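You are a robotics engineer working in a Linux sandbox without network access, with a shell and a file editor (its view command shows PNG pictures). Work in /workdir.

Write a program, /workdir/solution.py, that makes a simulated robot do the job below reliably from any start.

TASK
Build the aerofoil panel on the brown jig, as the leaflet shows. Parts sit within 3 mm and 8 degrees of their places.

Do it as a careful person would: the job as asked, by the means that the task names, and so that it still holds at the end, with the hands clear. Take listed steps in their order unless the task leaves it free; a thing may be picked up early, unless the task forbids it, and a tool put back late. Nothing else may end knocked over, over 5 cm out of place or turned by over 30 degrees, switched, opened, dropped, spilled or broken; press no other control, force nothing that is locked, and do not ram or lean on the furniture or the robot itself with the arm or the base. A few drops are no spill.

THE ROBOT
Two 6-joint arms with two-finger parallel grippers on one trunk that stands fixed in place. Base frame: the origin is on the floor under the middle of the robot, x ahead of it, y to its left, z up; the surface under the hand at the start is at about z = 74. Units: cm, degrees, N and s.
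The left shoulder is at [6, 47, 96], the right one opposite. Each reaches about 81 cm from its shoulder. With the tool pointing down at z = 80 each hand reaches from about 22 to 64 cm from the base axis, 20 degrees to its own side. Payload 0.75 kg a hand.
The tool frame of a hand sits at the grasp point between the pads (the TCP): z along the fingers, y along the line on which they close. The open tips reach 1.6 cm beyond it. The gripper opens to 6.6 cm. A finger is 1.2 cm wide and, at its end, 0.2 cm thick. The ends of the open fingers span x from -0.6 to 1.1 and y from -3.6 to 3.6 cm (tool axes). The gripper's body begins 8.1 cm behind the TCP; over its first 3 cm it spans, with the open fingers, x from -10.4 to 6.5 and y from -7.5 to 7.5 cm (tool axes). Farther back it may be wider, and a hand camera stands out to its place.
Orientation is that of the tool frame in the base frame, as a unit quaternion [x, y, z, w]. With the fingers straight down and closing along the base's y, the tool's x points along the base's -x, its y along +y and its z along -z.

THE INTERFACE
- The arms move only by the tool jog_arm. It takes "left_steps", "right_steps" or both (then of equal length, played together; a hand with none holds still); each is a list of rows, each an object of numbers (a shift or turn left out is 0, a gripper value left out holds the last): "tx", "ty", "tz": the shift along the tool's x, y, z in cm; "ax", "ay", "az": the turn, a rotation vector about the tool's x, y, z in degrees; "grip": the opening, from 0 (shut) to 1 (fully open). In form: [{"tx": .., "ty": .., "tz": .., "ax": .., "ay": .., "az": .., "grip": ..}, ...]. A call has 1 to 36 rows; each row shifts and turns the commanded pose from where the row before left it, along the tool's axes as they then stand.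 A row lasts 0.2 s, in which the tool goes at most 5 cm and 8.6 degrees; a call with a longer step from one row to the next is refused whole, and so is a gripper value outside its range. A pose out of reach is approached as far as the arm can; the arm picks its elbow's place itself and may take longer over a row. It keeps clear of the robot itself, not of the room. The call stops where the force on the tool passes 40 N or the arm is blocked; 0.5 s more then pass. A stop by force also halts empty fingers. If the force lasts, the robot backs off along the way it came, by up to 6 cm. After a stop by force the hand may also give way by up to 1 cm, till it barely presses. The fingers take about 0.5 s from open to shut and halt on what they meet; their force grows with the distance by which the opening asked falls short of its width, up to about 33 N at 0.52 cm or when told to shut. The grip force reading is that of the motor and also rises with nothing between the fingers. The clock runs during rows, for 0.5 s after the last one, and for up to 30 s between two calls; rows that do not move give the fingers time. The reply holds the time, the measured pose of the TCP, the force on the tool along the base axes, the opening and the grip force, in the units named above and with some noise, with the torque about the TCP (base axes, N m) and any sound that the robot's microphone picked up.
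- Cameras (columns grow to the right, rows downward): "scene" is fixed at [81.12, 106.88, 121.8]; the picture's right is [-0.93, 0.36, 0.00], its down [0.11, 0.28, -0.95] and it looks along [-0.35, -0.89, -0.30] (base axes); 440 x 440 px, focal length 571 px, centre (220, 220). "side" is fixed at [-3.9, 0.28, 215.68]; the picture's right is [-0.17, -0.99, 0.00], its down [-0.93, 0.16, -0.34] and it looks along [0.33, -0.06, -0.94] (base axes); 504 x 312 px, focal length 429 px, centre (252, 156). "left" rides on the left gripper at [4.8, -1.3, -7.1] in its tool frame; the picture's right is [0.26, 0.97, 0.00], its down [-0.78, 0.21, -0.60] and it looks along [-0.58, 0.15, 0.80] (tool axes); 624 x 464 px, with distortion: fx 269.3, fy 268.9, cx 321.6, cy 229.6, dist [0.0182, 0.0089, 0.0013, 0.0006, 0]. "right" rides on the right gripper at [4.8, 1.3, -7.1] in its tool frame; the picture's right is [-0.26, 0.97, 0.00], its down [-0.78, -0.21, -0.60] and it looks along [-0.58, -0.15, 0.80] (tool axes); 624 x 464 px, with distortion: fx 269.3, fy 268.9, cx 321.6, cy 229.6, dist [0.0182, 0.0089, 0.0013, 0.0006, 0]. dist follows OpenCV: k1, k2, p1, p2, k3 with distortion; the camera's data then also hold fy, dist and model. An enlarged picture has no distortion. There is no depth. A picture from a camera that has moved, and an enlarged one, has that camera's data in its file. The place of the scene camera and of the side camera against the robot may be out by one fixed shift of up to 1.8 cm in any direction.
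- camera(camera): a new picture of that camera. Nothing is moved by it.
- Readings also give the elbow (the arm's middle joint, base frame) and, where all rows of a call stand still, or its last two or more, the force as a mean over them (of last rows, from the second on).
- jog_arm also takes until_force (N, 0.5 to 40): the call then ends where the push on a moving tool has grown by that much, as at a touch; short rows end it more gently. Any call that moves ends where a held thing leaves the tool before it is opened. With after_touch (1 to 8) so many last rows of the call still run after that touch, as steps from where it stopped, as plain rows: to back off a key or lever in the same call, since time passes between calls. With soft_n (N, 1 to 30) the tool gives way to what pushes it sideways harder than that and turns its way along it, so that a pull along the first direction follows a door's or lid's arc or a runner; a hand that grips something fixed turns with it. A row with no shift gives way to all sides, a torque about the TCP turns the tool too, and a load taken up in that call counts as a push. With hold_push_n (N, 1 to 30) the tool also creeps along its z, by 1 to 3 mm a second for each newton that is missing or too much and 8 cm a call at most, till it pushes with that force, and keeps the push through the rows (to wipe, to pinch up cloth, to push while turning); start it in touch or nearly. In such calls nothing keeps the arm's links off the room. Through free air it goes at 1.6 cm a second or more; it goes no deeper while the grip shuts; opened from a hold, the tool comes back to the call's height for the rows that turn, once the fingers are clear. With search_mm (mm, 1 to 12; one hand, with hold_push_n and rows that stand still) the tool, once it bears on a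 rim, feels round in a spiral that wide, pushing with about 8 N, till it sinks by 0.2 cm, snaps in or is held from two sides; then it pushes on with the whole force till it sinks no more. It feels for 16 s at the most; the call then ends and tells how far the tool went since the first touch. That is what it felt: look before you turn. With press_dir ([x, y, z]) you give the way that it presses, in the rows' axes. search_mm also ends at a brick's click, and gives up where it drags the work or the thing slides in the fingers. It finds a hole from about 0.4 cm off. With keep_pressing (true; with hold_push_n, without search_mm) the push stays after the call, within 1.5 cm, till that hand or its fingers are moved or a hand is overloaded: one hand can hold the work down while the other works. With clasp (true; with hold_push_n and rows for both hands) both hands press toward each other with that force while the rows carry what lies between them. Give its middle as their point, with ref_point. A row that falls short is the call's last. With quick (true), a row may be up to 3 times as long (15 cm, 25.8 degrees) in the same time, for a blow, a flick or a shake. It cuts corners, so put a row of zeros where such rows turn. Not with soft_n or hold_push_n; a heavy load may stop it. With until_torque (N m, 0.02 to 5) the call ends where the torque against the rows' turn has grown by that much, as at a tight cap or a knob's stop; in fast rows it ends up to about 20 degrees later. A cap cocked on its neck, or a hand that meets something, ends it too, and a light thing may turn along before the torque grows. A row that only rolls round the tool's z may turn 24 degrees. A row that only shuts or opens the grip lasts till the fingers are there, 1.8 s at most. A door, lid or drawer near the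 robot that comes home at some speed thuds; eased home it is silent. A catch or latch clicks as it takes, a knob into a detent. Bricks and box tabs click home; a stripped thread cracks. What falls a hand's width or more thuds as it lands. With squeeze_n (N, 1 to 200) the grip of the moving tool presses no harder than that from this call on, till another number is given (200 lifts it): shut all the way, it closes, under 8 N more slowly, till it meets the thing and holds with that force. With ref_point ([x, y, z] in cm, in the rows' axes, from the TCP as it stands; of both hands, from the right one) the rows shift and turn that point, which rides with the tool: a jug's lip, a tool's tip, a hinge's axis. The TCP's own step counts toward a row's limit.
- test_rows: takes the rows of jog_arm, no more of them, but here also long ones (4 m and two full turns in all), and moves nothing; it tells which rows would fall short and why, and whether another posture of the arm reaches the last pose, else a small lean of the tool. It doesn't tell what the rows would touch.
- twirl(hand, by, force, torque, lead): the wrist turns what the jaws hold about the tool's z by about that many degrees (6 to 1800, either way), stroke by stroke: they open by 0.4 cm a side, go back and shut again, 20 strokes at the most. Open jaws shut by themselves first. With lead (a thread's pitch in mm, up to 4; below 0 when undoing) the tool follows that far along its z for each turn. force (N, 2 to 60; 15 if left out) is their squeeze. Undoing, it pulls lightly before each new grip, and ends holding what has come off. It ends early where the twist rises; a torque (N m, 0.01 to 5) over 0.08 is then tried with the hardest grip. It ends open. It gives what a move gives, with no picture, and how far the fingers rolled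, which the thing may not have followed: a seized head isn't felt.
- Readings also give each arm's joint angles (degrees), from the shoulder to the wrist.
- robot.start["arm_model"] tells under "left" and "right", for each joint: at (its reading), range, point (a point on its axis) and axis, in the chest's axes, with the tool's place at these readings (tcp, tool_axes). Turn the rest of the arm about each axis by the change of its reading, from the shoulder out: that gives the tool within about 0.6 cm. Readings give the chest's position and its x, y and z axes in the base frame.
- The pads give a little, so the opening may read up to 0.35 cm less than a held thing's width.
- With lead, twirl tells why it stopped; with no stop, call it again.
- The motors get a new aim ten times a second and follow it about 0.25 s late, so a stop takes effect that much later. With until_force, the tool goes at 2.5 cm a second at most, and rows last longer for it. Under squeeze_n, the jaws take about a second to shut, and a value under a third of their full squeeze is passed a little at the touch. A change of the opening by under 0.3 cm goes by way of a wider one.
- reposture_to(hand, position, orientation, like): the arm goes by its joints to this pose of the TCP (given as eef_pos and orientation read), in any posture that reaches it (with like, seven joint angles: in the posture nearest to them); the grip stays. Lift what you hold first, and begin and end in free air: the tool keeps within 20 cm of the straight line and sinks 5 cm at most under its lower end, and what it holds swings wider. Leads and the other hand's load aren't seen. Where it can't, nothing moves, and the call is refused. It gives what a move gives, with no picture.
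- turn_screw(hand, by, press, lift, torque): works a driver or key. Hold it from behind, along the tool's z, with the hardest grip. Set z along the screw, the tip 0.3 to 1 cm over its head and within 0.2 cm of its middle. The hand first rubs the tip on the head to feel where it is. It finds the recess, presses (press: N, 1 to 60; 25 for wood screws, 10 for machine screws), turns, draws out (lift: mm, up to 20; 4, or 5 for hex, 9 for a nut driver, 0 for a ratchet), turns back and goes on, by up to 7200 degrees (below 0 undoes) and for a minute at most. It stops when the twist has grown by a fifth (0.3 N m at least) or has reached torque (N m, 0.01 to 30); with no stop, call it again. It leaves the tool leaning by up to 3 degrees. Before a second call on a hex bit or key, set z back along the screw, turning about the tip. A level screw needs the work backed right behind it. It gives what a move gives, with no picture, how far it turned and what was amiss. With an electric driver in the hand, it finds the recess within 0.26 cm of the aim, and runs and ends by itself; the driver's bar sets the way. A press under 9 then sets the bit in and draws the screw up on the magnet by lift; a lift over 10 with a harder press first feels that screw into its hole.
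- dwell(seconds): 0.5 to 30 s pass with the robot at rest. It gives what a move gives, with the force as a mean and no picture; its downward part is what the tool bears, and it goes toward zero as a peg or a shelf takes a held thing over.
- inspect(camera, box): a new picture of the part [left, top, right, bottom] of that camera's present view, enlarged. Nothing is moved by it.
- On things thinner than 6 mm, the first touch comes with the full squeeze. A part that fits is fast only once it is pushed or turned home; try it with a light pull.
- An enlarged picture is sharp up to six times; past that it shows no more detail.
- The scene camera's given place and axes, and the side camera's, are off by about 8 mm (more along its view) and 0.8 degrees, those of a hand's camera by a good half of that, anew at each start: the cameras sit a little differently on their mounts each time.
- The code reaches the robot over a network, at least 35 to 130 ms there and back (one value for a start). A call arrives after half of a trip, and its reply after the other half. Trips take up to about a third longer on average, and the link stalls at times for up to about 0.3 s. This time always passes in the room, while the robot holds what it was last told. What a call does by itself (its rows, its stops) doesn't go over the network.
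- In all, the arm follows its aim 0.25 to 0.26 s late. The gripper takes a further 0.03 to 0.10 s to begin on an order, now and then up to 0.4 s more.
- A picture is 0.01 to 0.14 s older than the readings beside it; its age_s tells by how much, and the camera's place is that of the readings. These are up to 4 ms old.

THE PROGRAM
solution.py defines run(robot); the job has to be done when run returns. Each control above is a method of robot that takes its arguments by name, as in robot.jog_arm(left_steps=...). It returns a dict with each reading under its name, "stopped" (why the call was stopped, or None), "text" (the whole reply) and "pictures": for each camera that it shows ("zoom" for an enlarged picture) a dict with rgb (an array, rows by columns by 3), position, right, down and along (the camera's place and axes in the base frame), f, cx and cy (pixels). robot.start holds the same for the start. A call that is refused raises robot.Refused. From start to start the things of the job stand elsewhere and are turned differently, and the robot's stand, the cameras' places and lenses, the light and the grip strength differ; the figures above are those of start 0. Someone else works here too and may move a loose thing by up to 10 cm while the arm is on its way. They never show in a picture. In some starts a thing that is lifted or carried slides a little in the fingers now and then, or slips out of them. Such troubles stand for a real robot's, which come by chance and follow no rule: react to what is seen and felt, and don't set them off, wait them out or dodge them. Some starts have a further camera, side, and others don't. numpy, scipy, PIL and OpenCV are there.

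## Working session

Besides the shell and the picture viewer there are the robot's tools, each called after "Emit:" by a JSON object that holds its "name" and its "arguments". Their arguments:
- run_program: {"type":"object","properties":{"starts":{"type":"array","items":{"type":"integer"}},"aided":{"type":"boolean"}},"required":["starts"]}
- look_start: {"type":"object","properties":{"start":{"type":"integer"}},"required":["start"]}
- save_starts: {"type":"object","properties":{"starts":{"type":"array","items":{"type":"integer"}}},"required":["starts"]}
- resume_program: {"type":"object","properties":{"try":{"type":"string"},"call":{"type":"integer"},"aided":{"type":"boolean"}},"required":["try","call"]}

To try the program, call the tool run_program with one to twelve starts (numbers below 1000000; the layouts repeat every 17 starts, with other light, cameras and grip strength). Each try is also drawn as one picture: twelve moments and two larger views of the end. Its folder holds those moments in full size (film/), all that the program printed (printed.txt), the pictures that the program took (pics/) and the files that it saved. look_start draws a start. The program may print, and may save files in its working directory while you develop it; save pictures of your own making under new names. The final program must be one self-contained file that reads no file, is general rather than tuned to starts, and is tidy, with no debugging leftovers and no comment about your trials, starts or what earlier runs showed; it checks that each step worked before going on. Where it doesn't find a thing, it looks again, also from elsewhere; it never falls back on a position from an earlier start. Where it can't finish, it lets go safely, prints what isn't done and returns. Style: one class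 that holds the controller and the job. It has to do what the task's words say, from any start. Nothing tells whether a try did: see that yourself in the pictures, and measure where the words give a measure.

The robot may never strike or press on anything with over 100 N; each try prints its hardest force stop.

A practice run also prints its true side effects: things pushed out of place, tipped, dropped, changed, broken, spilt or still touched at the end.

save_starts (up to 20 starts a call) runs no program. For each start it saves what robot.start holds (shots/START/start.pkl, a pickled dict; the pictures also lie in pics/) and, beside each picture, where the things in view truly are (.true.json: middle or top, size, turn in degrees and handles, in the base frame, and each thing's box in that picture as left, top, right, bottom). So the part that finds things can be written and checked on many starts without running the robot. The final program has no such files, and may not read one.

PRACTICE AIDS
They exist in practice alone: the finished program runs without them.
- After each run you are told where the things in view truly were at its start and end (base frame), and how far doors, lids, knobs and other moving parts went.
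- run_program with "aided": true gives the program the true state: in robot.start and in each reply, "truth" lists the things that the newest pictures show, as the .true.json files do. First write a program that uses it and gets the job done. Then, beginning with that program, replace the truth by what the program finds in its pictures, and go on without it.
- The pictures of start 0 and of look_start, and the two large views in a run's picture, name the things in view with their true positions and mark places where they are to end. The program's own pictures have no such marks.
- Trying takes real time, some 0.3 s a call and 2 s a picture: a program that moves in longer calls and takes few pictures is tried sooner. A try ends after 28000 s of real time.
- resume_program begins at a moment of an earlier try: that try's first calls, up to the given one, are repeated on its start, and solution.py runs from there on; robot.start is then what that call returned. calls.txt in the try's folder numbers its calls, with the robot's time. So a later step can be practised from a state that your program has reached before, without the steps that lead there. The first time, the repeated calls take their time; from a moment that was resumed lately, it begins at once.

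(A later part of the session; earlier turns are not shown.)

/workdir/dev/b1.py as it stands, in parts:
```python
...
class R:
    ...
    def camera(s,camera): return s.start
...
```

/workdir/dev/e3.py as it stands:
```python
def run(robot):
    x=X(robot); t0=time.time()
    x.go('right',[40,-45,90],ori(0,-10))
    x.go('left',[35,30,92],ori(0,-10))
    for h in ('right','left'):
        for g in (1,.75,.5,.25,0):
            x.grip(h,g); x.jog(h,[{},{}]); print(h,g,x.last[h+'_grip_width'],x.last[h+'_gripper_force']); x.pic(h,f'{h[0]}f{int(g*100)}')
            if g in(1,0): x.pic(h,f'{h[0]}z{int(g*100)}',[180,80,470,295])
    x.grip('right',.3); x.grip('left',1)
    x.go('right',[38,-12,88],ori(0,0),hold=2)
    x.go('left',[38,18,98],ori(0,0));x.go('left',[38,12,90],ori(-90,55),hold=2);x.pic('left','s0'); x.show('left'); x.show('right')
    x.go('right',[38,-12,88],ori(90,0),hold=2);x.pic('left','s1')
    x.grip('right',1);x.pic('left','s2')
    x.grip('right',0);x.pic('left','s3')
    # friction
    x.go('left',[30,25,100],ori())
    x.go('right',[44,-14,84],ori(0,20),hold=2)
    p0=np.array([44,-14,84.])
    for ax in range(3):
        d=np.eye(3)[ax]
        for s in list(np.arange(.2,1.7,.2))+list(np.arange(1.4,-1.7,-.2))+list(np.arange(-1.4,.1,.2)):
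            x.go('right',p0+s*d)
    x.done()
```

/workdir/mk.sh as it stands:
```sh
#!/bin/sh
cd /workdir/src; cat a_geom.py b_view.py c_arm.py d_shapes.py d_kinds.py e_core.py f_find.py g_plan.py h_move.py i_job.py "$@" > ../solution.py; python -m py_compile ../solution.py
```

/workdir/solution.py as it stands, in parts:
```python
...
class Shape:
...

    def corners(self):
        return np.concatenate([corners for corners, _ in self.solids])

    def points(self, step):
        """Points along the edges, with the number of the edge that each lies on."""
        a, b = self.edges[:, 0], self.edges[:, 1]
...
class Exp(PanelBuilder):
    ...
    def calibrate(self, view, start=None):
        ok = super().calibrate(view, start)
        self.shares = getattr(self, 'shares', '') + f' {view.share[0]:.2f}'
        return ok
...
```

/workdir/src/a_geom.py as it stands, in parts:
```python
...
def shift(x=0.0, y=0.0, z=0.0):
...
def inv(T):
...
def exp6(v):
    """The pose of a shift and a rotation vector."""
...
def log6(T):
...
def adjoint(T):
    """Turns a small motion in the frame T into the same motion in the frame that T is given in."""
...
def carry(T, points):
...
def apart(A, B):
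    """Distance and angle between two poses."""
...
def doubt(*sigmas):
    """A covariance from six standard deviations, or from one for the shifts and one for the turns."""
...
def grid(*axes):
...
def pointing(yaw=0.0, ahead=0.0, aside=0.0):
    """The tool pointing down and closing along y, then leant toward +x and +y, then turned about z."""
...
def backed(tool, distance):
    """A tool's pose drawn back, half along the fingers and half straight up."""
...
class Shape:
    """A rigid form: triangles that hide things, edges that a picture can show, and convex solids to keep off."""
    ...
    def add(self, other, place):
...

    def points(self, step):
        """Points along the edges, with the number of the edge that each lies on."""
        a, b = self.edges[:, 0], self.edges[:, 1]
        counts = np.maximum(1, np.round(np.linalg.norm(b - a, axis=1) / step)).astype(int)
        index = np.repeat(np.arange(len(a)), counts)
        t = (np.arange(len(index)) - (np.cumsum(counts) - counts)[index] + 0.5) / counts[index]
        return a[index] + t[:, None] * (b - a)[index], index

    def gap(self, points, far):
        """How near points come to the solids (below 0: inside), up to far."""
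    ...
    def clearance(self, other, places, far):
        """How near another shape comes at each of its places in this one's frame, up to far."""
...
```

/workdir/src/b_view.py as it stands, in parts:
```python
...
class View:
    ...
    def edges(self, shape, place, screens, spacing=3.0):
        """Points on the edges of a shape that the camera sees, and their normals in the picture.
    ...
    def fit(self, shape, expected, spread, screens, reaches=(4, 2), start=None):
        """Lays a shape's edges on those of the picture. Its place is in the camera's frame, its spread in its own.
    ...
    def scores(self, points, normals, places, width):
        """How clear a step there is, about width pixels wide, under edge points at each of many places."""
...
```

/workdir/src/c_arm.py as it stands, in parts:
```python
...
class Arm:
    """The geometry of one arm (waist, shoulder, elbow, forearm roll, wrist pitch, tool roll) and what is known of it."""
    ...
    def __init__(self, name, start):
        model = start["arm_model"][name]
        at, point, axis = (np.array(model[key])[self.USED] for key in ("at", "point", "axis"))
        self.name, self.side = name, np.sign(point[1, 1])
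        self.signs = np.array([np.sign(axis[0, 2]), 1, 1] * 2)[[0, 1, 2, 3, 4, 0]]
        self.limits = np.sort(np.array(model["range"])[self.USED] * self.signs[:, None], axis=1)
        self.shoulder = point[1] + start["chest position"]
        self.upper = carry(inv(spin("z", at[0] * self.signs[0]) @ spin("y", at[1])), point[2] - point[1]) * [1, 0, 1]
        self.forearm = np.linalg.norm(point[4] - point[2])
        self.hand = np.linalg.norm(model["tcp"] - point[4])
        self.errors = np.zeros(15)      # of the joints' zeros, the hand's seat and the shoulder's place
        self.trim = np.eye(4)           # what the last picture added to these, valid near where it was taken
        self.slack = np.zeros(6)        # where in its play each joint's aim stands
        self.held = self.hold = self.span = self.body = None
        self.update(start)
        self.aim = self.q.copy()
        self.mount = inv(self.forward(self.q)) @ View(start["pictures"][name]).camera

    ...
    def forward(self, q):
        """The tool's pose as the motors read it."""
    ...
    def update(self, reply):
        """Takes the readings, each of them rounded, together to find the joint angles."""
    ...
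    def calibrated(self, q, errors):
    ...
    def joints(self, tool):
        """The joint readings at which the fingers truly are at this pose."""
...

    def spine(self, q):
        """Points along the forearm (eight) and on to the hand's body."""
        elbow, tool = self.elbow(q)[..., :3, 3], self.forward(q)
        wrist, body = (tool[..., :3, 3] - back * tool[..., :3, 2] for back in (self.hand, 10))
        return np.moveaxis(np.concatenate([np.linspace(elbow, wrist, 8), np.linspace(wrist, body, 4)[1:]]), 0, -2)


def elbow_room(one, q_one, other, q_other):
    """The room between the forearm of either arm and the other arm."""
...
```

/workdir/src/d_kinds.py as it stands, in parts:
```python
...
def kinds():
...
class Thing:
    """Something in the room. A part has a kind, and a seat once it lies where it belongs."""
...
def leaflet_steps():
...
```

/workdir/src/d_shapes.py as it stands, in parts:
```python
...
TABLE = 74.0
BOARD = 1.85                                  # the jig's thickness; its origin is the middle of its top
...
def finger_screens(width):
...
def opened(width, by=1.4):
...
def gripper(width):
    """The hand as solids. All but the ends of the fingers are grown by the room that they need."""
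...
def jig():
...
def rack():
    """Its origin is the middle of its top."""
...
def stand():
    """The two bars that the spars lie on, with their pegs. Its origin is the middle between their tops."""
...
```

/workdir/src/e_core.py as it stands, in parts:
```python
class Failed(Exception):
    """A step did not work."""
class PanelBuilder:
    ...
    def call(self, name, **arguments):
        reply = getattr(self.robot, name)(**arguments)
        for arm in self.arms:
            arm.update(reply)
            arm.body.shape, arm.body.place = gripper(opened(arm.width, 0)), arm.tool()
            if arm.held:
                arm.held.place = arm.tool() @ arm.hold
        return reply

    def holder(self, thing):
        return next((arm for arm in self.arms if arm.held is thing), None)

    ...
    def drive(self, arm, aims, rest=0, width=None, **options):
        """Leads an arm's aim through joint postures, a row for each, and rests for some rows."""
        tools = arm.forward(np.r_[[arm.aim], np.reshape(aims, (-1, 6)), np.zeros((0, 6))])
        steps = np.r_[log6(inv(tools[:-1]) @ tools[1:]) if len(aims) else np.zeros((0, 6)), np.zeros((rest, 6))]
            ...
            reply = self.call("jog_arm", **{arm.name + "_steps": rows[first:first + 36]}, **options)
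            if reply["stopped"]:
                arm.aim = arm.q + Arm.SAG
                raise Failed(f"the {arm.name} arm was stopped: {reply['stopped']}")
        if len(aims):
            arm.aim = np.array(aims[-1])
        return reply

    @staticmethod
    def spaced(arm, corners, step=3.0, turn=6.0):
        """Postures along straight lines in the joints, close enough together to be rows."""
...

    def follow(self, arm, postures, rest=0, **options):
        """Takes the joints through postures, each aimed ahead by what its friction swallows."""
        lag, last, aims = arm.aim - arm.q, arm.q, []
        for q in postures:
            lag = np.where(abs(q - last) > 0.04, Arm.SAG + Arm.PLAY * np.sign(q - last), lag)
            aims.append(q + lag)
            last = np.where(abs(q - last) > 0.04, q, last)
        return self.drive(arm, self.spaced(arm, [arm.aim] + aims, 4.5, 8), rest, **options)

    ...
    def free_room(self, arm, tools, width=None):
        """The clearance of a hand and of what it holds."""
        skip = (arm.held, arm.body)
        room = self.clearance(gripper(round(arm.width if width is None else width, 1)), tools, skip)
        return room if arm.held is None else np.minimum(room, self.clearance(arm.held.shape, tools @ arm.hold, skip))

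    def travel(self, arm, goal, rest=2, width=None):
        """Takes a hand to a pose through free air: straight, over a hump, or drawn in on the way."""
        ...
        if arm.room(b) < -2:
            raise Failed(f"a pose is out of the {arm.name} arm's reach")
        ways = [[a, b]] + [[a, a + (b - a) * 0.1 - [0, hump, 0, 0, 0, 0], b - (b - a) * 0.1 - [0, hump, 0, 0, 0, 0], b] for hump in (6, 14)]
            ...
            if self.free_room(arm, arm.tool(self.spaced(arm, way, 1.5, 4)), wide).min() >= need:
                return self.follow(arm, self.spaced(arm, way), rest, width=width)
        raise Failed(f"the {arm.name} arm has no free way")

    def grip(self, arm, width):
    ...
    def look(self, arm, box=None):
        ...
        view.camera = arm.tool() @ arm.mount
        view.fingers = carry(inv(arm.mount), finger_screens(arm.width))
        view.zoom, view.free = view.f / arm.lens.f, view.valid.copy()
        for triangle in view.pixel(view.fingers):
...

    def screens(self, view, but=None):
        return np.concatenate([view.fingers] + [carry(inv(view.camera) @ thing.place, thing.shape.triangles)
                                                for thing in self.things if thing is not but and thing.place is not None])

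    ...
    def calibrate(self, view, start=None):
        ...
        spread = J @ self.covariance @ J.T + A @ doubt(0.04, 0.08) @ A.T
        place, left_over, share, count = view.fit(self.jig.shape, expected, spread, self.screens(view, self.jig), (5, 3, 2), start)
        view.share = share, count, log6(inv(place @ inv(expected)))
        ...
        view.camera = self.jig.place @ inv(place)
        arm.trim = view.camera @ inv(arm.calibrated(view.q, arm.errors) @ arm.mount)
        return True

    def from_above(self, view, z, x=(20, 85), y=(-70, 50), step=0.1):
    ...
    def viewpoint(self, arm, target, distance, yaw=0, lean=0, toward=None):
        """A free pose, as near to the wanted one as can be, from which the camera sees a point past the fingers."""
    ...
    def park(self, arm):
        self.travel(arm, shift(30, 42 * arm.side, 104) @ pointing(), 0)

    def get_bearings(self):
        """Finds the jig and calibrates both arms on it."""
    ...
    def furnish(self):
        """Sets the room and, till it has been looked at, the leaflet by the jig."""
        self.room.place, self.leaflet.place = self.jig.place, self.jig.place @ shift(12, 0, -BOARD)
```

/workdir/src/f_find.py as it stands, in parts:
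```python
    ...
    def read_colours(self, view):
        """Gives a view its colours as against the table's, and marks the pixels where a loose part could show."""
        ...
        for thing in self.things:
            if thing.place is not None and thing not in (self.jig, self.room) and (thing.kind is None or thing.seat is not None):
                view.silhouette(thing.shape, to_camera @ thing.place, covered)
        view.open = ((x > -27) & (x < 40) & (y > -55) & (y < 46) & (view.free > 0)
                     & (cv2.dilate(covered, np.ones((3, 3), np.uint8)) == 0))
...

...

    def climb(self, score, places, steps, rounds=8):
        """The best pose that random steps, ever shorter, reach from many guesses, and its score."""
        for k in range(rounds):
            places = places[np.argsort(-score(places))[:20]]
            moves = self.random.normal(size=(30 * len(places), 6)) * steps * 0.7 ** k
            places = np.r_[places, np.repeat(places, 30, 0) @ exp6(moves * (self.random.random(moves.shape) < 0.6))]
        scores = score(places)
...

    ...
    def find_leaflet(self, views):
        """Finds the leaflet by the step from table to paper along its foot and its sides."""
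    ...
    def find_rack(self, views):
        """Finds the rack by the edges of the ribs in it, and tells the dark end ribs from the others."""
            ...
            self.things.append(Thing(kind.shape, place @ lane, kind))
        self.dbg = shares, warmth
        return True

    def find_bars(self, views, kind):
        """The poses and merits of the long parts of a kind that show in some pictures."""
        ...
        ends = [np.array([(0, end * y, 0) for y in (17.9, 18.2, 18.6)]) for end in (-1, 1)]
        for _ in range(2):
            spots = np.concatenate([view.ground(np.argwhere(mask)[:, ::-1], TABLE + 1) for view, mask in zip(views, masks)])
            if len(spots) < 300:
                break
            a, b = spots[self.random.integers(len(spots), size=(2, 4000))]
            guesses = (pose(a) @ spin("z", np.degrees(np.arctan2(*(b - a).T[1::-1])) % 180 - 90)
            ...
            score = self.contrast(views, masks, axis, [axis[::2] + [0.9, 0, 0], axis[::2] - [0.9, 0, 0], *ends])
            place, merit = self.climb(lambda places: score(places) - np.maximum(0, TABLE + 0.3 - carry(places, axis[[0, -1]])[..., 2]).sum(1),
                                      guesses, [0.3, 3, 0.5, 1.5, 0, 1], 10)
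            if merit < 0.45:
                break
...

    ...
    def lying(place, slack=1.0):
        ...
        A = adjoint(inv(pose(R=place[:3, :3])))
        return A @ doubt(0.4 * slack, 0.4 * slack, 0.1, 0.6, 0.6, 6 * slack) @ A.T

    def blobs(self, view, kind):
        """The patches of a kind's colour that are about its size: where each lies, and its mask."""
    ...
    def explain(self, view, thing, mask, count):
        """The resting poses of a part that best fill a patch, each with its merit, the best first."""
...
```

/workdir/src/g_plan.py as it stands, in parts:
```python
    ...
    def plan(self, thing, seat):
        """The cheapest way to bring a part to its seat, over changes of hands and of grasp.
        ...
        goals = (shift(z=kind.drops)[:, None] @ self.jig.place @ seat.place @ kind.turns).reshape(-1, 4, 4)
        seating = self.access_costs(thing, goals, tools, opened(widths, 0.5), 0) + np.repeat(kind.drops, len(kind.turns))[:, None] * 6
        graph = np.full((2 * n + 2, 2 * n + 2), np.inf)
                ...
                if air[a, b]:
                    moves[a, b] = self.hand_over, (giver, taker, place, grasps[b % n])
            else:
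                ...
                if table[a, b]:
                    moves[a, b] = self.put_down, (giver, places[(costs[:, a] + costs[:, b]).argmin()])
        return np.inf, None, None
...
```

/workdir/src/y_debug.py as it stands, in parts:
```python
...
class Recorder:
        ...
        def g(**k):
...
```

```bash
cd /workdir; cat > src/h_move.py <<'E'

    # ------------------------------------------------------------ fine moves

    def glide(self, arm, *goals, **options):
        """Takes a hand along straight lines through poses."""
        tools = []
        for a, b in zip((arm.tool(), *goals), goals):
            distance, angle = apart(a, b)
            tools.extend(a @ exp6(log6(inv(a) @ b) * np.linspace(0, 1, int(max(distance / 0.9, angle / 4)) + 2)[1:, None]))
        postures = arm.joints(np.array(tools))
        if arm.room(postures).min() < -8:
            raise Failed(f"a way is out of the {arm.name} arm's reach")
        self.follow(arm, postures, arm.sag, **options)

    def nudge(self, arm, goal):
        """One correction of the aim toward a pose; a joint that has to turn back is first taken across its play."""
        miss = arm.joints(goal) - arm.q
        if not abs(miss).max() < 25:
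            raise Failed(f"a pose is out of the {arm.name} arm's reach")
        crossing = np.where(abs(miss) > 0.04, np.sign(miss) * Arm.PLAY - arm.slack, 0)
        self.drive(arm, self.spaced(arm, [arm.aim, arm.aim + 0.9 * miss + 0.8 * crossing]))

    def steady(self, arm, goal, tolerance, tries=4, points=((0, 0, 1.6),), sink=0.0):
        """Corrects a hand in free air till some points of it are near enough; it may stay too low by sink."""
        for k in range(tries):
            miss = carry(arm.tool(), points) - carry(goal, points)
            low = np.clip(-miss[:, 2].mean(), 0, sink)
            if np.linalg.norm((miss + [0, 0, low]) * [1, 1, 0.3 if sink else 1], axis=1).max() < tolerance * (1 + 0.1 * k):
                break
            self.nudge(arm, shift(z=-low) @ goal)
        arm.sag = arm.aim - arm.slack - arm.q

    def lower(self, arm, goal, push=0.6):
        """Takes a hand straight down to a pose, or till the aim lies that far under it because it bears on something."""
        for _ in range(18):
            height = arm.tool()[2, 3] - goal[2, 3]
            if height < 0.05 or arm.strain() > push:
                break
            self.nudge(arm, shift(z=max(height - 0.45, -0.1)) @ goal)

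    # ------------------------------------------------------------ handling the parts

    def measure_hold(self, arm, view):
        """Finds how a part lies in the fingers: flat between the pads, but it may have slid or turned there."""
        pads = view.camera @ inv(arm.mount) @ shift(0.24, 0, 1.2)
        arm.held.place = view.camera @ inv(arm.mount) @ arm.hold
        for slack in (1, 3):
            if self.track(view, arm.held, pads, [0.25 * slack, 0.04, 0.25 * slack, 0.7, 4 * slack, 0.7]):
                arm.hold = arm.mount @ inv(view.camera) @ arm.held.place
                return
        self.lose(arm)
        raise Failed("a part is no longer in the fingers")

    def lose(self, arm):
        self.last_seen = arm.held.place[:3, 3]
        self.things.remove(arm.held)
        arm.held = None

    def close_on(self, arm, thing, grasp, away):
        """Brings the open fingers round a part, along a way that a function of the distance gives, and shuts them."""
        tool, width, _ = grasp
        goal = thing.place @ tool
        self.glide(arm, away(goal, 3.5), away(goal, 2.6), width=opened(width))
        self.steady(arm, away(goal, 2.4), 0.25, sink=0.4)
        self.glide(arm, away(goal, 0.35))
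        self.steady(arm, goal, 0.12)
        off = log6(inv(arm.tool()) @ goal)
        if np.linalg.norm(off[:3]) > 0.6:
            raise Failed("the fingers did not get round a part")
        self.drive(arm, [], 2, 0, squeeze_n=thing.kind.squeeze)
        if not width - 0.55 < arm.width < width + 0.4:
            self.grip(arm, opened(width))
            self.glide(arm, away(goal, 6))
            raise Failed("the fingers did not close on a part")
        arm.held, arm.hold, arm.span = thing, exp6(off * [1, 0, 1, 0, 1, 0]) @ inv(tool), width

    def open_to_look(self, arm, pose_there, width):
        wide = self.free_room(arm, pose_there[None], 6.6)[0] > 0.5
        self.travel(arm, pose_there, width=6.6 if wide else opened(width))
        return self.look(arm)

    def pick(self, arm, thing, place, grasp):
        """Looks at a part once more from close by and, if it lies as planned for, takes and lifts it."""
        thing.place = place
        self.park(self.other(arm))
        self.find_again(self.open_to_look(arm, backed(place @ grasp[0], 6.5), grasp[1]), thing)
        distance, angle = apart(place, thing.place)
        if distance < 1.0 and angle < 10:
            self.close_on(arm, thing, grasp, backed)
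            self.glide(arm, shift(z=5) @ arm.tool())
            self.measure_hold(arm, self.look(arm))

    def hand_over(self, giver, taker, place, grasp):
        thing = giver.held
        self.travel(giver, place @ inv(giver.hold))
        if self.has_slid(giver, lambda: self.measure_hold(giver, self.look(giver))):
            return
        view = self.open_to_look(taker, thing.place @ grasp[0] @ shift(z=-6), grasp[1])
        held_at = thing.place
        if not self.track(view, thing, held_at @ grasp[0], [0.3, 0.3, 0.3, 1, 1, 1]):
            raise Failed("the second hand does not see the part")
        taker.trim, thing.place = held_at @ inv(thing.place), held_at
        self.close_on(taker, thing, grasp, lambda tool, distance: tool @ shift(z=-distance))
        giver.held = None
        self.grip(giver, opened(giver.span, 0.8))
        self.glide(giver, giver.tool() @ shift(z=-7))
        self.park(giver)
        self.measure_hold(taker, self.look(taker))

    @staticmethod
    def has_slid(arm, measure):
        """Measures a hold anew and tells whether it differs so much that the plan is void."""
        before = arm.hold
        measure()
        distance, angle = apart(inv(before), inv(arm.hold))
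        return distance > 0.35 or angle > 6

    def let_go(self, arm, by):
        self.grip(arm, opened(arm.span, by))
        arm.held = None
        self.glide(arm, backed(arm.tool(), 6))

    def put_down(self, arm, place):
        self.travel(arm, shift(z=4) @ place @ inv(arm.hold))
        if not self.has_slid(arm, lambda: self.measure_hold(arm, self.look(arm))):
            self.glide(arm, shift(z=0.7) @ place @ inv(arm.hold))
            self.lower(arm, shift(z=-0.5) @ place @ inv(arm.hold), 0.35)
            self.let_go(arm, 1.4)

    def watch(self, arm):
        """Measures the jig and the held part in one picture; the other hand looks at the far end of a long one."""
        view = self.look(arm)
        self.calibrate(view)
        self.measure_hold(arm, view)
        if arm.held.kind.long:
            view = self.look(self.other(arm))
            if self.calibrate(view) and self.track(view, arm.held, arm.tool(), [0.3, 0.03, 0.1, 0.2, 1, 0.2]):
                arm.hold = inv(arm.tool()) @ arm.held.place

    def misfit(self, thing, place):
        """How far the corners of a part lie from where they would at a place."""
        corners = thing.shape.corners()
        return np.linalg.norm(carry(thing.place @ thing.kind.turns, corners) - carry(place, corners), axis=-1).max(1).min()

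    def insert(self, arm, seat, goal):
        """Lines a held part up over its seat, lowers it in, and lets go once it is seen to be in."""
        thing, helper = arm.held, self.other(arm)
        drop = goal[2, 3] - (self.jig.place @ seat.place)[2, 3]

        def above(height):
            return shift(z=height - drop) @ goal @ inv(arm.hold)

        if not thing.kind.long:
            self.park(helper)
        self.travel(arm, above(seat.depth + 4))
        self.glide(arm, above(seat.depth + 1.3))
        if thing.kind.long:
            self.travel(helper, self.viewpoint(helper, carry(self.jig.place, (seat.place[0, 3], 17 * helper.side, 1)), 19), width=6.6)
        for _ in range(4):
            for height, tolerance in ((0.9, 0.2), (0.65, 0.075)):
                if self.has_slid(arm, lambda: self.watch(arm)):
                    return
                self.steady(arm, above(seat.depth + height), tolerance, 9, carry(arm.hold, thing.shape.corners()), 0.4)
            self.lower(arm, above(drop - 0.2))
            self.watch(arm)
            if self.misfit(thing, goal) < 0.45:
                self.let_go(arm, 0.5)
                thing.place = shift(z=-drop) @ goal
                return self.check_seat(arm, thing, seat)
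            self.glide(arm, shift(z=seat.depth + 1.3 - (thing.place[2, 3] - goal[2, 3] + drop)) @ arm.tool())
        raise Failed(f"the {seat.name} does not go in")

    def check_seat(self, arm, thing, seat):
        place = thing.place
        self.grip(arm, 6.6)
        view = self.look(arm)
        self.calibrate(view)
        if self.track(view, thing, place, [0.15, 0.15, 0.25, 1, 1.5, 0.7]) and self.misfit(thing, place) < 0.4:
            thing.seat, thing.place = seat, place
            if "rib" in seat.name:
                self.reference = Shape().add(self.reference, np.eye(4)).add(thing.shape, seat.place)
E
cat > src/i_job.py <<'E'

    # ------------------------------------------------------------ the job

    def view_of(self, arm, x, y, distance, *attitude):
        """A picture of a spot of the table, given from the jig."""
        self.park(self.other(arm))
        self.travel(arm, self.viewpoint(arm, carry(self.jig.place, (x, y, -BOARD)), distance, *attitude), width=6.6)
        view = self.look(arm)
        self.read_colours(view)
        return view

    def survey(self):
        """Finds the leaflet, the rack with the ribs, and the loose parts."""
        left, right = self.left, self.right
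        leaflet_views, bar_views = [self.view_of(left, 13, 12, 32)], [self.view_of(left, -21, 8, 32)]
        for distance in (0, 4, -4, 8):
            if self.find_rack([self.view_of(left, -2, 33, 32 + distance), self.view_of(left, -2, 33, 26 + distance, -90, 25, -90)]):
                break
        else:
            raise Failed("the rack was not found")
        self.find_leaflet(leaflet_views + [self.view_of(right, 13, -12, 32)])
        for x in (19, 7, -6, -19):
            self.scan(self.view_of(right, x, -40, 32))
        bar_views.append(self.view_of(right, -21, -8, 32))
        self.scan(bar_views[-1])
        for kind in self.kinds.values():
            if kind.long:
                for thing in self.find_bars(bar_views, kind):
                    self.note(thing)

    def loose(self, name):
        return [thing for thing in self.things if thing.kind is self.kinds[name] and thing.seat is None]

    def search(self, name):
        """Looks all over the table for a part that is missing, first where one was last seen."""
        kind = self.kinds[name]
        spots = np.array([(x, y) for x in (-20, -7, 6, 19) for y in (-44, -28, -10, 10, 28) if x < 15 or abs(y) > 20], float)
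        spots += self.random.normal(size=spots.shape) * 2
        start = carry(inv(self.jig.place), self.last_seen)[:2]
        views = []
        for x, y in [start] + sorted(spots, key=lambda spot: np.linalg.norm(spot - start)):
            try:
                views.append(self.view_of(self.left if y > 8 else self.right, x, y, 33 if kind.long else 25))
            except Failed:
                continue
            if kind.long:
                for thing in self.find_bars(views[-3:], kind):
                    self.note(thing)
            else:
                self.scan(views[-1], [kind])
            if self.loose(name):
                return
        raise Failed(f"no {name} was found")

    def recover(self):
        """Takes the hands up from whatever they are at, and sees what they still hold."""
        for arm in self.arms:
            try:
                if self.free_room(arm, arm.tool()[None])[0] < 1.4:
                    self.glide(arm, shift(z=5) @ arm.tool())
                if arm.held:
                    self.measure_hold(arm, self.look(arm))
            except Failed as failure:
                print(failure)

    def fill(self, seat):
        """Brings a part to a seat, move by move, with a new plan after each. Tells whether it sits there."""
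        failures = 0
        for _ in range(30):
            try:
                if not self.loose(seat.name):
                    self.search(seat.name)
                parts = [arm.held for arm in self.arms if arm.held] or self.loose(seat.name)
                _, move, arguments = min((self.plan(part, seat) for part in parts), key=lambda plan: plan[0])
                if move is None:
                    raise Failed(f"there is no way to bring a {seat.name} to its place")
                move(*arguments)
            except Failed as failure:
                print(failure)
                self.recover()
                failures += 1
            if any(thing.seat is seat for thing in self.things):
                return True
            if failures > 7:
                break
        return False
E
python - <<'E'
s=open('/workdir/src/a_geom.py').read()
s=s.replace('''    def points(self, step):''','''    def corners(self):
        """The corners of the box round the shape."""
        return np.transpose(grid(*np.c_[self.cloud.min(0), self.cloud.max(0)]))

    def points(self, step):''')
open('/workdir/src/a_geom.py','w').write(s)

s=open('/workdir/src/c_arm.py').read()
s=s.replace("        self.slack = np.zeros(6)        # where in its play each joint's aim stands\n","        self.slack = np.zeros(6)        # where in its play each joint's aim stands\n        self.sag = Arm.SAG              # as last seen in free air\n        self.parked = False\n")
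s=s.replace('''    def spine(self, q):''','''    def strain(self):
        """How far under the hand its aim lies, beyond what weight and friction account for."""
        return self.forward(self.q)[2, 3] - self.forward(self.aim - self.slack - self.sag)[2, 3]

    def spine(self, q):''')
open('/workdir/src/c_arm.py','w').write(s)

s=open('/workdir/src/e_core.py').read()
s=s.replace('''            if reply["stopped"]:
                arm.aim = arm.q + Arm.SAG
''','''            if reply["stopped"]:
                arm.aim, arm.slack = arm.q + Arm.SAG, np.zeros(6)
''')
s=s.replace('''        if len(aims):
            arm.aim = np.array(aims[-1])
        return reply
''','''        for aim in aims:
            arm.aim, arm.slack, arm.parked = aim, np.clip(arm.slack + aim - arm.aim, -Arm.PLAY, Arm.PLAY), False
''')
s=s.replace("def follow(self, arm, postures, rest=0, **options):","def follow(self, arm, postures, sag, **options):")
s=s.replace("Arm.SAG + Arm.PLAY * np.sign(q - last)","sag + Arm.PLAY * np.sign(q - last)")
s=s.replace("lag, last, aims = arm.aim - arm.q, arm.q, []","lag, last, aims = sag + arm.slack, arm.q, []")
s=s.replace("        return self.drive(arm, self.spaced(arm, [arm.aim] + aims, 4.5, 8), rest, **options)","        self.drive(arm, self.spaced(arm, [arm.aim] + aims, 4.5, 8), **options)")
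s=s.replace('''        room = self.clearance(gripper(round(arm.width if width is None else width, 1)), tools, skip)
        return room if''','''        room = self.clearance(gripper(opened(arm.width if width is None else width, 0)), tools, skip)
        other = self.other(arm)
        room = np.fmin(room, elbow_room(arm, arm.joints(tools), other, other.q))
        return room if''')
s=s.replace('''                return self.follow(arm, self.spaced(arm, way), rest, width=width)
''','''                self.follow(arm, self.spaced(arm, way), Arm.SAG, rest=rest, width=width)
                arm.sag = arm.aim - arm.slack - arm.q
                return
''')
s=s.replace('''        view.fingers = carry(inv(arm.mount), finger_screens(arm.width))
''','''        view.fingers = carry(inv(arm.mount), arm.body.shape.triangles)
''')
s=s.replace('''        return np.concatenate([view.fingers] + [carry(inv(view.camera) @ thing.place, thing.shape.triangles)
                                                for thing in self.things if thing is not but and thing.place is not None])''','''        """The triangles of all things but one, in a camera's frame."""
        return np.concatenate([view.fingers] + [carry(inv(view.camera) @ thing.place, thing.shape.triangles) for thing in self.things
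                                                if thing not in (but, view.arm.body) and thing.place is not None])''')
s=s.replace("view.fit(self.jig.shape, expected, spread,","view.fit(self.reference, expected, spread,")
s=s.replace('''        arm.trim = view.camera @ inv(arm.calibrated(view.q, arm.errors) @ arm.mount)
''','''        arm.trim = view.camera @ inv(arm.calibrated(view.q, arm.errors) @ arm.mount)
        self.move_hands()
''')
s=s.replace('''            arm.update(reply)
            arm.body.shape''','''            arm.update(reply)
        self.move_hands()
        return reply

    def move_hands(self):
        """Brings the places of the hands, and of what they hold, up to date."""
        for arm in self.arms:
            arm.body.shape''').replace('''                arm.held.place = arm.tool() @ arm.hold
        return reply
''','''                arm.held.place = arm.tool() @ arm.hold
''')
s=s.replace('''        self.travel(arm, shift(30, 42 * arm.side, 104) @ pointing(), 0)
''','''        if not arm.parked:
            self.travel(arm, shift(30, 42 * arm.side, 104) @ pointing(), 0)
            arm.parked = True
''')
s=s.replace('''        """Sets the room and, till it has been looked at, the leaflet by the jig."""
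''','''        """Sets the room, the stand and, till it has been looked at, the leaflet by the jig."""
        self.stand.place, self.last_seen = self.jig.place @ shift(-17.1, 0, 1.2 - BOARD), carry(self.jig.place, (-15, -30, 0))
''')
open('/workdir/src/e_core.py','w').write(s)

s=open('/workdir/src/f_find.py').read()
s=s.replace("thing not in (self.jig, self.room) and","thing not in (self.jig, self.room, view.arm.body) and")
s=s.replace("(x > -27) & (x < 40)","(x > -25.5) & (x < 40)")
s=s.replace('''    def climb(self, score, places, steps, rounds=8):
        """The best pose that random steps, ever shorter, reach from many guesses, and its score."""
''','''    def climb(self, score, places, steps, rounds=8, frame=np.eye(4)):
        """The best pose that random steps in a frame of its own, ever shorter, reach from many guesses, and its score."""
''')
s=s.replace("np.repeat(places, 30, 0) @ exp6(moves * (self.random.random(moves.shape) < 0.6))]","np.repeat(places, 30, 0) @ frame @ exp6(moves * (self.random.random(moves.shape) < 0.6)) @ inv(frame)]")
s=s.replace('''    @staticmethod
    def contrast(''','''    def track(self, view, thing, frame, sigmas):
        """Finds a thing near its known place, from which it may be off by so much in a frame. Tells whether it is there."""
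        expected, frame, screens = inv(view.camera) @ thing.place, inv(thing.place) @ frame, self.screens(view, thing)
        outline = view.edges(thing.shape, expected, screens, 6)
        if len(outline[0]) < 8:
            return False

        def score(places):
            off = log6(inv(expected @ frame) @ places @ frame) / sigmas
            return view.scores(*outline, places, 1.5) - 0.004 * (off ** 2).sum(1)

        guesses = expected @ frame @ exp6(self.random.normal(size=(1500, 6)) * sigmas * 1.3) @ inv(frame)
        starts = expected, self.climb(score, guesses, np.array(sigmas) / 2, 3, frame)[0]
        spread = adjoint(frame) @ doubt(*sigmas) @ adjoint(frame).T
        fits = [view.fit(thing.shape, expected, spread, screens, (4, 3, 2), start) for start in starts]
        place, _, share, count = fits[int(fits[1][2] > fits[0][2] + 0.02)]
        view.share = share, count, log6(inv(expected @ frame) @ place @ frame)
        if share < 0.5:
            return False
        thing.place = view.camera @ place
        return True

    @staticmethod
    def contrast(''')
s=s.replace('''            place, merit = self.climb(lambda places: score(places) - np.maximum(0, TABLE + 0.3 - carry(places, axis[[0, -1]])[..., 2]).sum(1),
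                                      guesses, [0.3, 3, 0.5, 1.5, 0, 1], 10)
''','''            for _ in range(2):
                place, merit = self.climb(lambda places: score(places) - outside(carry(places, axis[[0, -1]])[..., 2], 0.3, 1.8).sum(1),
                                          guesses, [0.3, 2, 0.4, 1.5, 0, 1])
                guesses = place @ shift(*grid([-0.3, 0, 0.3], np.arange(-15, 15, 0.2), [-0.6, 0, 0.6]))
''')
s=s.replace('''        for _ in range(2):
            spots = np.concatenate''','''
        def outside(heights, low, high):
            return np.maximum(TABLE + low - heights, 0) + 0.05 * np.maximum(heights - TABLE - high, 0)

        for _ in range(2):
            spots = np.concatenate''')
s=s.replace("        self.dbg = shares, warmth\n","")
s=s.replace("doubt(0.4 * slack, 0.4 * slack, 0.1, 0.6, 0.6, 6 * slack)","doubt(0.4 * slack, 0.4 * slack, 0.2, 0.6, 0.6, 6 * slack)")
s+='''
    def note(self, thing):
        """Enters a loose part that was seen well enough, unless a better sighting has its place."""
        rivals = [other for other in self.things if other.kind and self.overlap(thing, other)]
        if thing.merit > 1.45 and all(other.seat is None and not self.holder(other) and other.merit < thing.merit for other in rivals):
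            self.things = [other for other in self.things if other not in rivals] + [thing]

    @staticmethod
    def overlap(one, other):
        return other.shape.gap(carry(inv(other.place) @ one.place, one.shape.cloud * 0.6 + one.shape.cloud.mean(0) * 0.4), 0.3).mean() < 0.2

    def scan(self, view, among=None):
        """Notes the small parts that a picture shows."""
        for kind in among or [self.kinds[name] for name in ("foam block", "tray", "servo", "pitot block")]:
            for middle, mask in self.blobs(view, kind):
                if np.linalg.norm(middle - view.camera[:3, 3]) < 46:
                    thing = Thing(kind.shape, None, kind)
                    thing.merit, thing.place = self.explain(view, thing, mask, 4)[0]
                    self.note(thing)

    def find_again(self, view, thing):
        """Measures a loose part from close by; if it is gone, it is forgotten."""
        before, kind = thing.place, thing.kind
        self.read_colours(view)
        if kind.long or "rib" in kind.name:
            if self.track(view, thing, before, [0.25, 0.25, 0.25, 1.5, 6 if kind.name == "spruce spar" else 1, 1]):
                return
        else:
            for middle, mask in self.blobs(view, kind):
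                if np.linalg.norm(middle - before[:3, 3]) < 3.5:
                    merit, place = self.explain(view, thing, mask, 4)[0]
                    if merit > 1.3:
                        thing.merit, thing.place = merit, min(place @ kind.turns, key=lambda each: apart(each, before)[1])
                        return
        self.things.remove(thing)
        self.last_seen = before[:3, 3]
        if not kind.long:
            self.scan(view, [kind])
        raise Failed(f"a {kind.name} is not where it was")
'''
open('/workdir/src/f_find.py','w').write(s)
s=open('/workdir/src/g_plan.py').read()
s=s.replace("np.repeat(kind.drops, len(kind.turns))[:, None] * 6","np.repeat(kind.drops - kind.drops[0], len(kind.turns))[:, None] * 6")
open('/workdir/src/g_plan.py','w').write(s)
E
cat > src/x1.py <<'E'


import base64, zlib


def f2(v, n=2):
    return '[' + ' '.join(f'{x:.{n}f}'.replace('0.', '.', 1) if abs(x) < 1 else f'{x:.{n}f}' for x in np.ravel(v)) + ']'


class Exp(PanelBuilder):
    """Logs everything into trace.txt, and scenes into log.pkl."""
    def __init__(self, robot):
        super().__init__(robot)
        self.scenes, self.trace, self.depth, self.log = {}, open('trace.txt', 'w'), 0, []
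        self.steps = leaflet_steps()
    def say(self, *a):
        print(f'{self.robot.n:4d}', ' ' * self.depth, *a, file=self.trace, flush=True)
    def rel(self, T):
        v = log6(inv(self.jig.place) @ T); return f2(v[:3]) + f2(v[3:], 1)
    def drive(self, arm, aims, rest=0, width=None, **o):
        q0, a0 = arm.q.copy(), arm.aim.copy()
        try:
            super().drive(arm, aims, rest, width, **o)
        except Failed:
            self.say('STOP', self.robot.last['text'][:300].replace('\n', ' | ')); raise
        finally:
            self.log.append(dict(n=self.robot.n, arm=arm.name, q0=q0, a0=a0, q=arm.q.copy(), aim=arm.aim.copy(), force=arm.force, width=arm.width, tool=arm.tool(), strain=arm.strain(), text=self.robot.last['text']))
        if width is not None and not len(aims): self.say('grip', arm.name[0], width, '->', arm.width, self.robot.last[arm.name + '_gripper_force'])
    def look(self, arm, box=None):
        view = super().look(arm, box); view.n = self.robot.n; self.keep(view); return view
    def keep(self, view):
        self.scenes[view.n] = dict(camera=view.camera, arm=view.arm.name, mount=view.arm.mount, width=view.arm.width, jig=self.jig.place, ref=len(self.reference.edges),
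                                   hold=view.arm.hold if view.arm.held else None, bodies=[(a.width, a.body.place) for a in self.arms],
                                   things=[(t.kind.name, t.place, t.seat is not None, self.holder(t) is not None) for t in self.things if t.kind],
                                   fixtures={k: getattr(self, k).place for k in ('leaflet', 'rack', 'stand')})
    def calibrate(self, view, start=None):
        ok = super().calibrate(view, start); self.keep(view)
        if self.rack.place is not None or not ok: self.say('cal', view.arm.name[0], ok, f'{view.share[0]:.2f}', view.share[1], f2(view.share[2]))
        return ok
    def track(self, view, thing, frame, sigmas):
        view.share = 0, 0, np.zeros(6)
        ok = super().track(view, thing, frame, sigmas); self.keep(view)
        self.say('track', view.arm.name[0], ok, f'{view.share[0]:.2f}', view.share[1], f2(view.share[2]), '@', self.rel(thing.place)); return ok
    def note(self, thing):
        super().note(thing)
        if thing.merit > 1.3: self.say('note', thing.kind.name, f'{thing.merit:.2f}', self.rel(thing.place), thing in self.things)
    def find_again(self, view, thing):
        b = thing.place
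        try: super().find_again(view, thing)
        finally: self.keep(view); self.say('again', f'{thing.merit:.2f}', f2(log6(inv(b) @ thing.place)))
    def steady(self, arm, goal, *a, **k):
        n = self.robot.n; super().steady(arm, goal, *a, **k); T = arm.tool()
        self.say('steady', self.robot.n - n, f2(T[:3, 3] - goal[:3, 3]), f2(log6(T @ inv(goal))[3:], 1))
    def lower(self, arm, goal, *a, **k):
        n = len(self.log); super().lower(arm, goal, *a, **k)
        self.say('lower', ' '.join(f2(l['tool'][:3, 3] - goal[:3, 3])[:-1] + f" s{l['strain']:.1f}]" for l in self.log[n:]))
    def misfit(self, thing, place):
        m = super().misfit(thing, place); self.say(f'misfit {m:.2f}'); return m
    def recover(self):
        self.say('RECOVER', repr(sys.exc_info()[1])); super().recover()
    def snapshot(self):
        arms = [{k: getattr(a, k) for k in 'errors trim slack sag parked aim mount q width'.split()} for a in self.arms]
        return dict(arms=arms, cov=self.covariance, fix={k: getattr(self, k).place for k in ('jig', 'room', 'leaflet', 'rack', 'stand')}, last=self.last_seen, f=[a.lens.f for a in self.arms],
                    things=[(t.kind.name, t.place, t.merit, None if t.seat is None else self.steps.index(t.seat)) for t in self.things if t.kind], n=self.robot.n)
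    def restore(self, s):
        for a, d, f in zip(self.arms, s['arms'], s['f']):
            a.__dict__.update(d); a.lens = Thing(None); a.lens.f = f
        self.covariance, self.last_seen, self.robot.n = s['cov'], s['last'], s['n']
        for k, T in s['fix'].items(): getattr(self, k).place = T
        for name, T, merit, k in s['things']:
            t = Thing(self.kinds[name].shape, T, self.kinds[name]); t.merit, t.seat = merit, None if k is None else self.steps[k]; self.things.append(t)
            if t.seat and 'rib' in name: self.reference = Shape().add(self.reference, np.eye(4)).add(t.shape, t.seat.place)
        self.move_hands()


def traced(name):
    def f(self, *a):
        arm = a[0]; g = a[-1]
        extra = f"tip{f2(carry(g[0], (.24, 0, 1.62)), 1)} z{f2(g[0][:3, 2], 1)} cam{f2(g[0][:3, 0], 1)}" if isinstance(g, tuple) else ''
        self.say(name.upper(), arm.name, extra); self.depth += 1
        try: return getattr(PanelBuilder, name)(self, *a)
        finally: self.depth -= 1
    f.__name__ = name
    setattr(Exp, name, f)


for _n in ('pick', 'hand_over', 'put_down', 'insert'): traced(_n)


def run(robot):
    B = Exp(Recorder(robot)); snaps = {}; t0 = time.process_time()
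    try:
        if STATE: B.restore(pickle.loads(zlib.decompress(base64.b64decode(STATE))))
        else: B.get_bearings(); B.survey()
        out = ''
        for k, seat in enumerate(B.steps):
            if any(t.seat is seat for t in B.things) or (ONLY and k not in ONLY): continue
            snaps[k] = B.snapshot(); n = B.robot.n
            B.say(f'=== {k} {seat.name} {seat.place[1, 3]:.1f}')
            ok = B.fill(seat); out += f' {k}:{B.robot.n - n}' + ('' if ok else '!')
            if not ok: break
        for arm in B.arms: B.park(arm)
    except Exception:
        traceback.print_exc(file=sys.stdout)
    print('jig', f2(B.jig.place[:2, 3], 1), locals().get('out'), f'cpu {time.process_time() - t0:.0f}')
    pickle.dump(dict(log=B.log, scenes=B.scenes, snaps=snaps), open('log.pkl', 'wb'))
E
cat > dv.sh <<'E'
#!/bin/sh
# dv.sh 'ONLY' [RUN STEP]
cd /workdir
python - "$@" <<'P'
import sys,pickle,base64,zlib
s=None
if len(sys.argv)>2:
    d=pickle.load(open(f'runs/{sys.argv[2]}/log.pkl','rb'))['snaps'][int(sys.argv[3])];s=base64.b64encode(zlib.compress(pickle.dumps(d))).decode();print('resume at call',d['n'])
open('src/x2.py','w').write(f'\n\nONLY = {sys.argv[1]}\nSTATE = {s!r}\n')
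P
./mk.sh y_debug.py x1.py x2.py
E
chmod +x dv.sh; ./dv.sh '[0,1]'; ls runs/015_start1/pics | head
```

```text
000_left.json
000_left.png
000_right.json
000_right.png
000_scene.json
000_scene.png
000_side.json
000_side.png
004_right.json
004_right.png
```

Emit:
{"name": "run_program", "arguments": {"starts": [0]}}

```text
start 0: the program ran to its end; ended at 344 s after 237 calls; force stops 0; side effects: wg spar top is still touched; picture: runs/016_start0/film.png
truly, at the start (base frame, cm): plywood rib middle [48.0, 34.1, 76.3], turned -90.0 degrees; plywood rib middle [48.0, 31.5, 76.3], turned -90.0 degrees; end rib middle [48.0, 28.9, 76.3], turned -90.0 degrees; plywood rib middle [48.0, 26.3, 76.3], turned -90.0 degrees; plywood rib middle [48.0, 23.7, 76.3], turned -90.0 degrees; plywood rib middle [48.0, 21.1, 76.3], turned -90.0 degrees; end rib middle [48.0, 18.5, 76.3], turned -90.0 degrees; plywood rib middle [48.0, 15.9, 76.3], turned -90.0 degrees; spruce spar middle [26.0, -8.5, 74.4], turned -88.0 degrees; spruce spar middle [35.1, -8.0, 75.6], turned -90.0 degrees; carbon tube middle [32.2, -8.0, 75.6], turned -90.0 degrees; foam nose block middle [58.3, -56.4, 75.3], turned -106.0 degrees; foam nose block middle [71.0, -41.4, 75.3], turned 154.0 degrees; foam nose block middle [33.4, -57.6, 75.3], turned 123.0 degrees; foam nose block middle [57.2, -36.3, 75.3], turned 99.0 degrees; foam nose block middle [42.7, -57.1, 75.3], turned 92.0 degrees
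truly, at the end (base frame, cm): plywood rib middle [48.0, 34.1, 76.3], turned -90.0 degrees; plywood rib middle [48.0, 31.5, 76.3], turned -90.0 degrees; end rib middle [48.0, 28.9, 76.3], turned -90.0 degrees; plywood rib middle [48.0, 26.3, 76.3], turned -90.0 degrees; plywood rib middle [48.0, 23.7, 76.3], turned -90.0 degrees; plywood rib middle [48.0, 21.1, 76.3], turned -90.0 degrees; end rib middle [48.0, 18.5, 76.3], turned -90.0 degrees; plywood rib middle [48.0, 15.9, 76.3], turned -90.0 degrees; spruce spar middle [26.0, -8.5, 74.4], turned -88.0 degrees; spruce spar middle [3.8, 38.2, 105.1], turned 12.0 degrees; carbon tube middle [32.2, -8.0, 75.6], turned -90.0 degrees; foam nose block middle [58.3, -56.4, 75.3], turned -106.0 degrees; foam nose block middle [71.0, -41.4, 75.3], turned 154.0 degrees; foam nose block middle [33.4, -57.6, 75.3], turned 123.0 degrees; foam nose block middle [57.2, -36.3, 75.3], turned 99.0 degrees; foam nose block middle [42.7, -57.1, 75.3], turned 92.0 degrees
a way is out of the right arm's reach
the fingers did not get round a part
a pose is out of the right arm's reach
a pose is out of the right arm's reach
a pose is out of the right arm's reach
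a pose is out of the right arm's reach
a pose is out of the right arm's reach
the second hand does not see the part
jig [49.8 -7.9]  0:178! cpu 17
```

```bash
cd /workdir; cut -c1-330 runs/016_start0/trace.txt | head -70
```

```text
  48  note foam block 1.80 [21.78 -33.44 -1.83][.6 .1 -115.3] True
  48  note foam block 1.89 [14.62 -40.67 -1.76][-.5 -.1 24.7] True
  48  note foam block 1.96 [9.14 -48.52 -1.99][-.7 .2 -15.8] True
  50  note foam block 1.77 [21.73 -33.44 -1.78][.3 .0 -115.5] False
  50  note foam block 1.70 [14.60 -40.61 -1.84][-.0 -.0 25.0] False
  50  note foam block 1.85 [9.09 -48.38 -1.76][-.1 .0 -15.6] False
  50  note foam block 1.89 [7.91 -28.26 -1.87][.3 .7 -171.2] True
  52  note foam block 2.03 [21.86 -33.42 -1.84][.2 .1 -115.8] True
  52  note foam block 1.96 [14.80 -40.74 -1.87][-.0 -.0 24.0] True
  52  note foam block 2.06 [9.13 -48.44 -1.81][-.4 .1 -15.8] True
  52  note foam block 1.83 [-6.57 -49.09 -1.87][.0 -.4 -178.3] True
  52  note foam block 1.96 [-15.86 -49.60 -1.76][.0 -.0 -147.4] True
  52  note tray 1.78 [-3.30 -26.42 -1.74][.0 -.2 93.4] True
  52  note pitot block 2.07 [-6.93 -39.98 -1.94][-1.0 -.1 30.7] True
  54  note foam block 2.01 [-6.59 -49.13 -1.88][-.1 .0 -178.9] True
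  54  note foam block 2.03 [-15.88 -49.69 -1.85][.0 -.0 -147.5] True
  54  note pitot block 1.99 [-6.97 -39.95 -1.82][-.2 -.2 31.1] False
  56  note tray 1.79 [-3.22 -26.65 -2.01][-.0 -.0 95.0] True
  56  note spruce spar 1.94 [-23.31 -.54 -1.52][-.3 6.8 2.4] True
  56  note spruce spar 1.80 [-14.14 -.05 -.36][.2 -2.6 .0] True
  56  note carbon tube 1.74 [-17.11 -.02 -.28][-.1 .0 -.0] True
  56  === 0 spruce spar 0.0
  56  PICK right tip[.0 4.6 -.3] z[.0 .0 -1.0] cam[-.0 1.0 .0]
  58   track r True 1.00 242 [-.10 .01 -.10 -.81 3.15 .10] @ [-14.24 -.04 -.46][-.6 .5 .1]
  58   again 1.80 [-.10 .01 -.10 -.81 3.15 .10]
  59   steady 0 [-.00 .02 .26] [.0 -.3 -.6]
  62   steady 2 [.07 .06 -.06] [-.0 .1 .2]
  63   grip r 0 -> 0.68 33.1
  65   track r True 0.99 154 [-.01 -.03 -.03 -.88 .13 .19] @ [-14.23 -.06 4.50][-.7 -.2 .3]
  65  HAND_OVER right tip[-.0 -13.8 -.2] z[.0 .3 -1.0] cam[-.0 1.0 .3]
  67   track r True 0.90 139 [-.02 .00 -.04 -.04 .22 -.03] @ [-11.31 9.94 14.14][-47.5 -16.5 93.2]
  69   track l True 0.97 115 [-.41 .13 .51 -2.30 -.27 -.54] @ [-10.71 10.05 13.73][-45.8 -18.4 94.2]
  71   steady 1 [.20 .15 -.14] [-.1 .1 .3]
  74   steady 2 [.07 .06 .06] [-.2 -.1 .2]
  75   grip l 0 -> 0.68 33.5
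  76   grip r 1.6 -> 1.58 0.1
  79   track l True 0.93 88 [.20 .06 -.33 1.66 .58 .18] @ [-11.67 10.07 14.44][-48.1 -14.7 93.2]
  79  HAND_OVER left tip[.0 4.6 -.3] z[.0 .0 -1.0] cam[-.0 1.0 .0]
  81   track l True 0.86 82 [-.12 -.01 -.04 .64 -.08 .18] @ [-13.13 7.79 18.50][-30.2 -5.7 122.9]
  83   track r True 0.87 247 [-.26 -.04 .43 3.74 -1.05 -.16] @ [-12.65 7.82 18.33][-34.9 -4.7 122.1]
  84   steady 0 [.08 -.20 .35] [.3 .1 .1]
  86   steady 1 [.04 .06 -.05] [.1 -.1 .0]
  87   grip r 0 -> 0.68 33.7
  88   grip l 1.6 -> 1.58 0.0
  91   track r True 0.94 160 [-.06 -.03 -.62 -1.52 .95 .13] @ [-13.17 7.79 18.79][-28.0 -5.0 123.4]
  91  HAND_OVER right tip[-.0 -13.8 -.2] z[.0 .3 -1.0] cam[-.0 1.0 .3]
  93   track r True 0.99 170 [-.05 -.01 .10 -1.00 -.23 -.01] @ [-21.29 1.18 27.67][-48.1 5.4 126.7]
  95   track l True 1.00 68 [.37 -.04 .34 -.01 .03 .09] @ [-21.49 .75 27.45][-48.2 5.3 126.5]
  96   steady 0 [.08 -.06 .21] [-.2 -.0 .3]
  99   steady 2 [.10 .01 -.10] [.1 .0 -.1]
 100   grip l 0 -> 0.68 33.3
 101   grip r 1.6 -> 1.58 0.1
 104   track l True 0.75 59 [.12 .04 .04 -1.16 -3.67 .15] @ [-20.86 1.07 27.03][-49.1 .2 127.5]
 104  HAND_OVER left tip[.0 4.6 -.3] z[.0 .0 -1.0] cam[-.0 1.0 .0]
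 106   track l True 1.00 79 [-.04 -.01 -.12 1.81 3.40 .02] @ [-16.99 -2.32 20.25][12.4 6.2 169.5]
 108   track r True 0.96 280 [.06 .05 -.49 2.56 .90 -.11] @ [-16.88 -2.40 20.71][8.7 7.9 169.9]
 110   steady 1 [-.02 .01 .09] [.2 -.3 .1]
 112   steady 1 [.05 .04 -.01] [-.2 .0 .1]
 113   grip r 0 -> 0.68 34.2
 114   grip l 1.6 -> 1.58 0.1
 117   track r True 0.97 156 [-.01 .05 -.12 2.16 .20 .30] @ [-17.00 -2.39 20.45][9.1 7.2 169.7]
 117  HAND_OVER right tip[-.0 -13.8 -.2] z[.0 .3 -1.0] cam[-.0 1.0 .3]
 119   track r True 0.98 153 [.00 .01 -.11 1.32 .32 .01] @ [-10.61 10.07 27.25][-30.3 -15.5 152.1]
 121   track l True 1.00 73 [-.05 -.13 .17 .06 -.50 .04] @ [-10.35 10.14 27.10][-30.6 -16.3 152.0]
 122   steady 0 [-.09 .01 .35] [-.2 -.3 -.0]
 124   steady 1 [.03 .01 -.12] [.3 .4 .1]
 125   grip l 0 -> 0.68 32.7
 126   grip r 1.6 -> 1.58 0.0
 129   track l True 0.80 66 [-.10 .02 .04 -.03 -2.05 .27] @ [-10.31 10.47 26.61][-30.4 -19.1 151.9]
 129  INSERT left 
```

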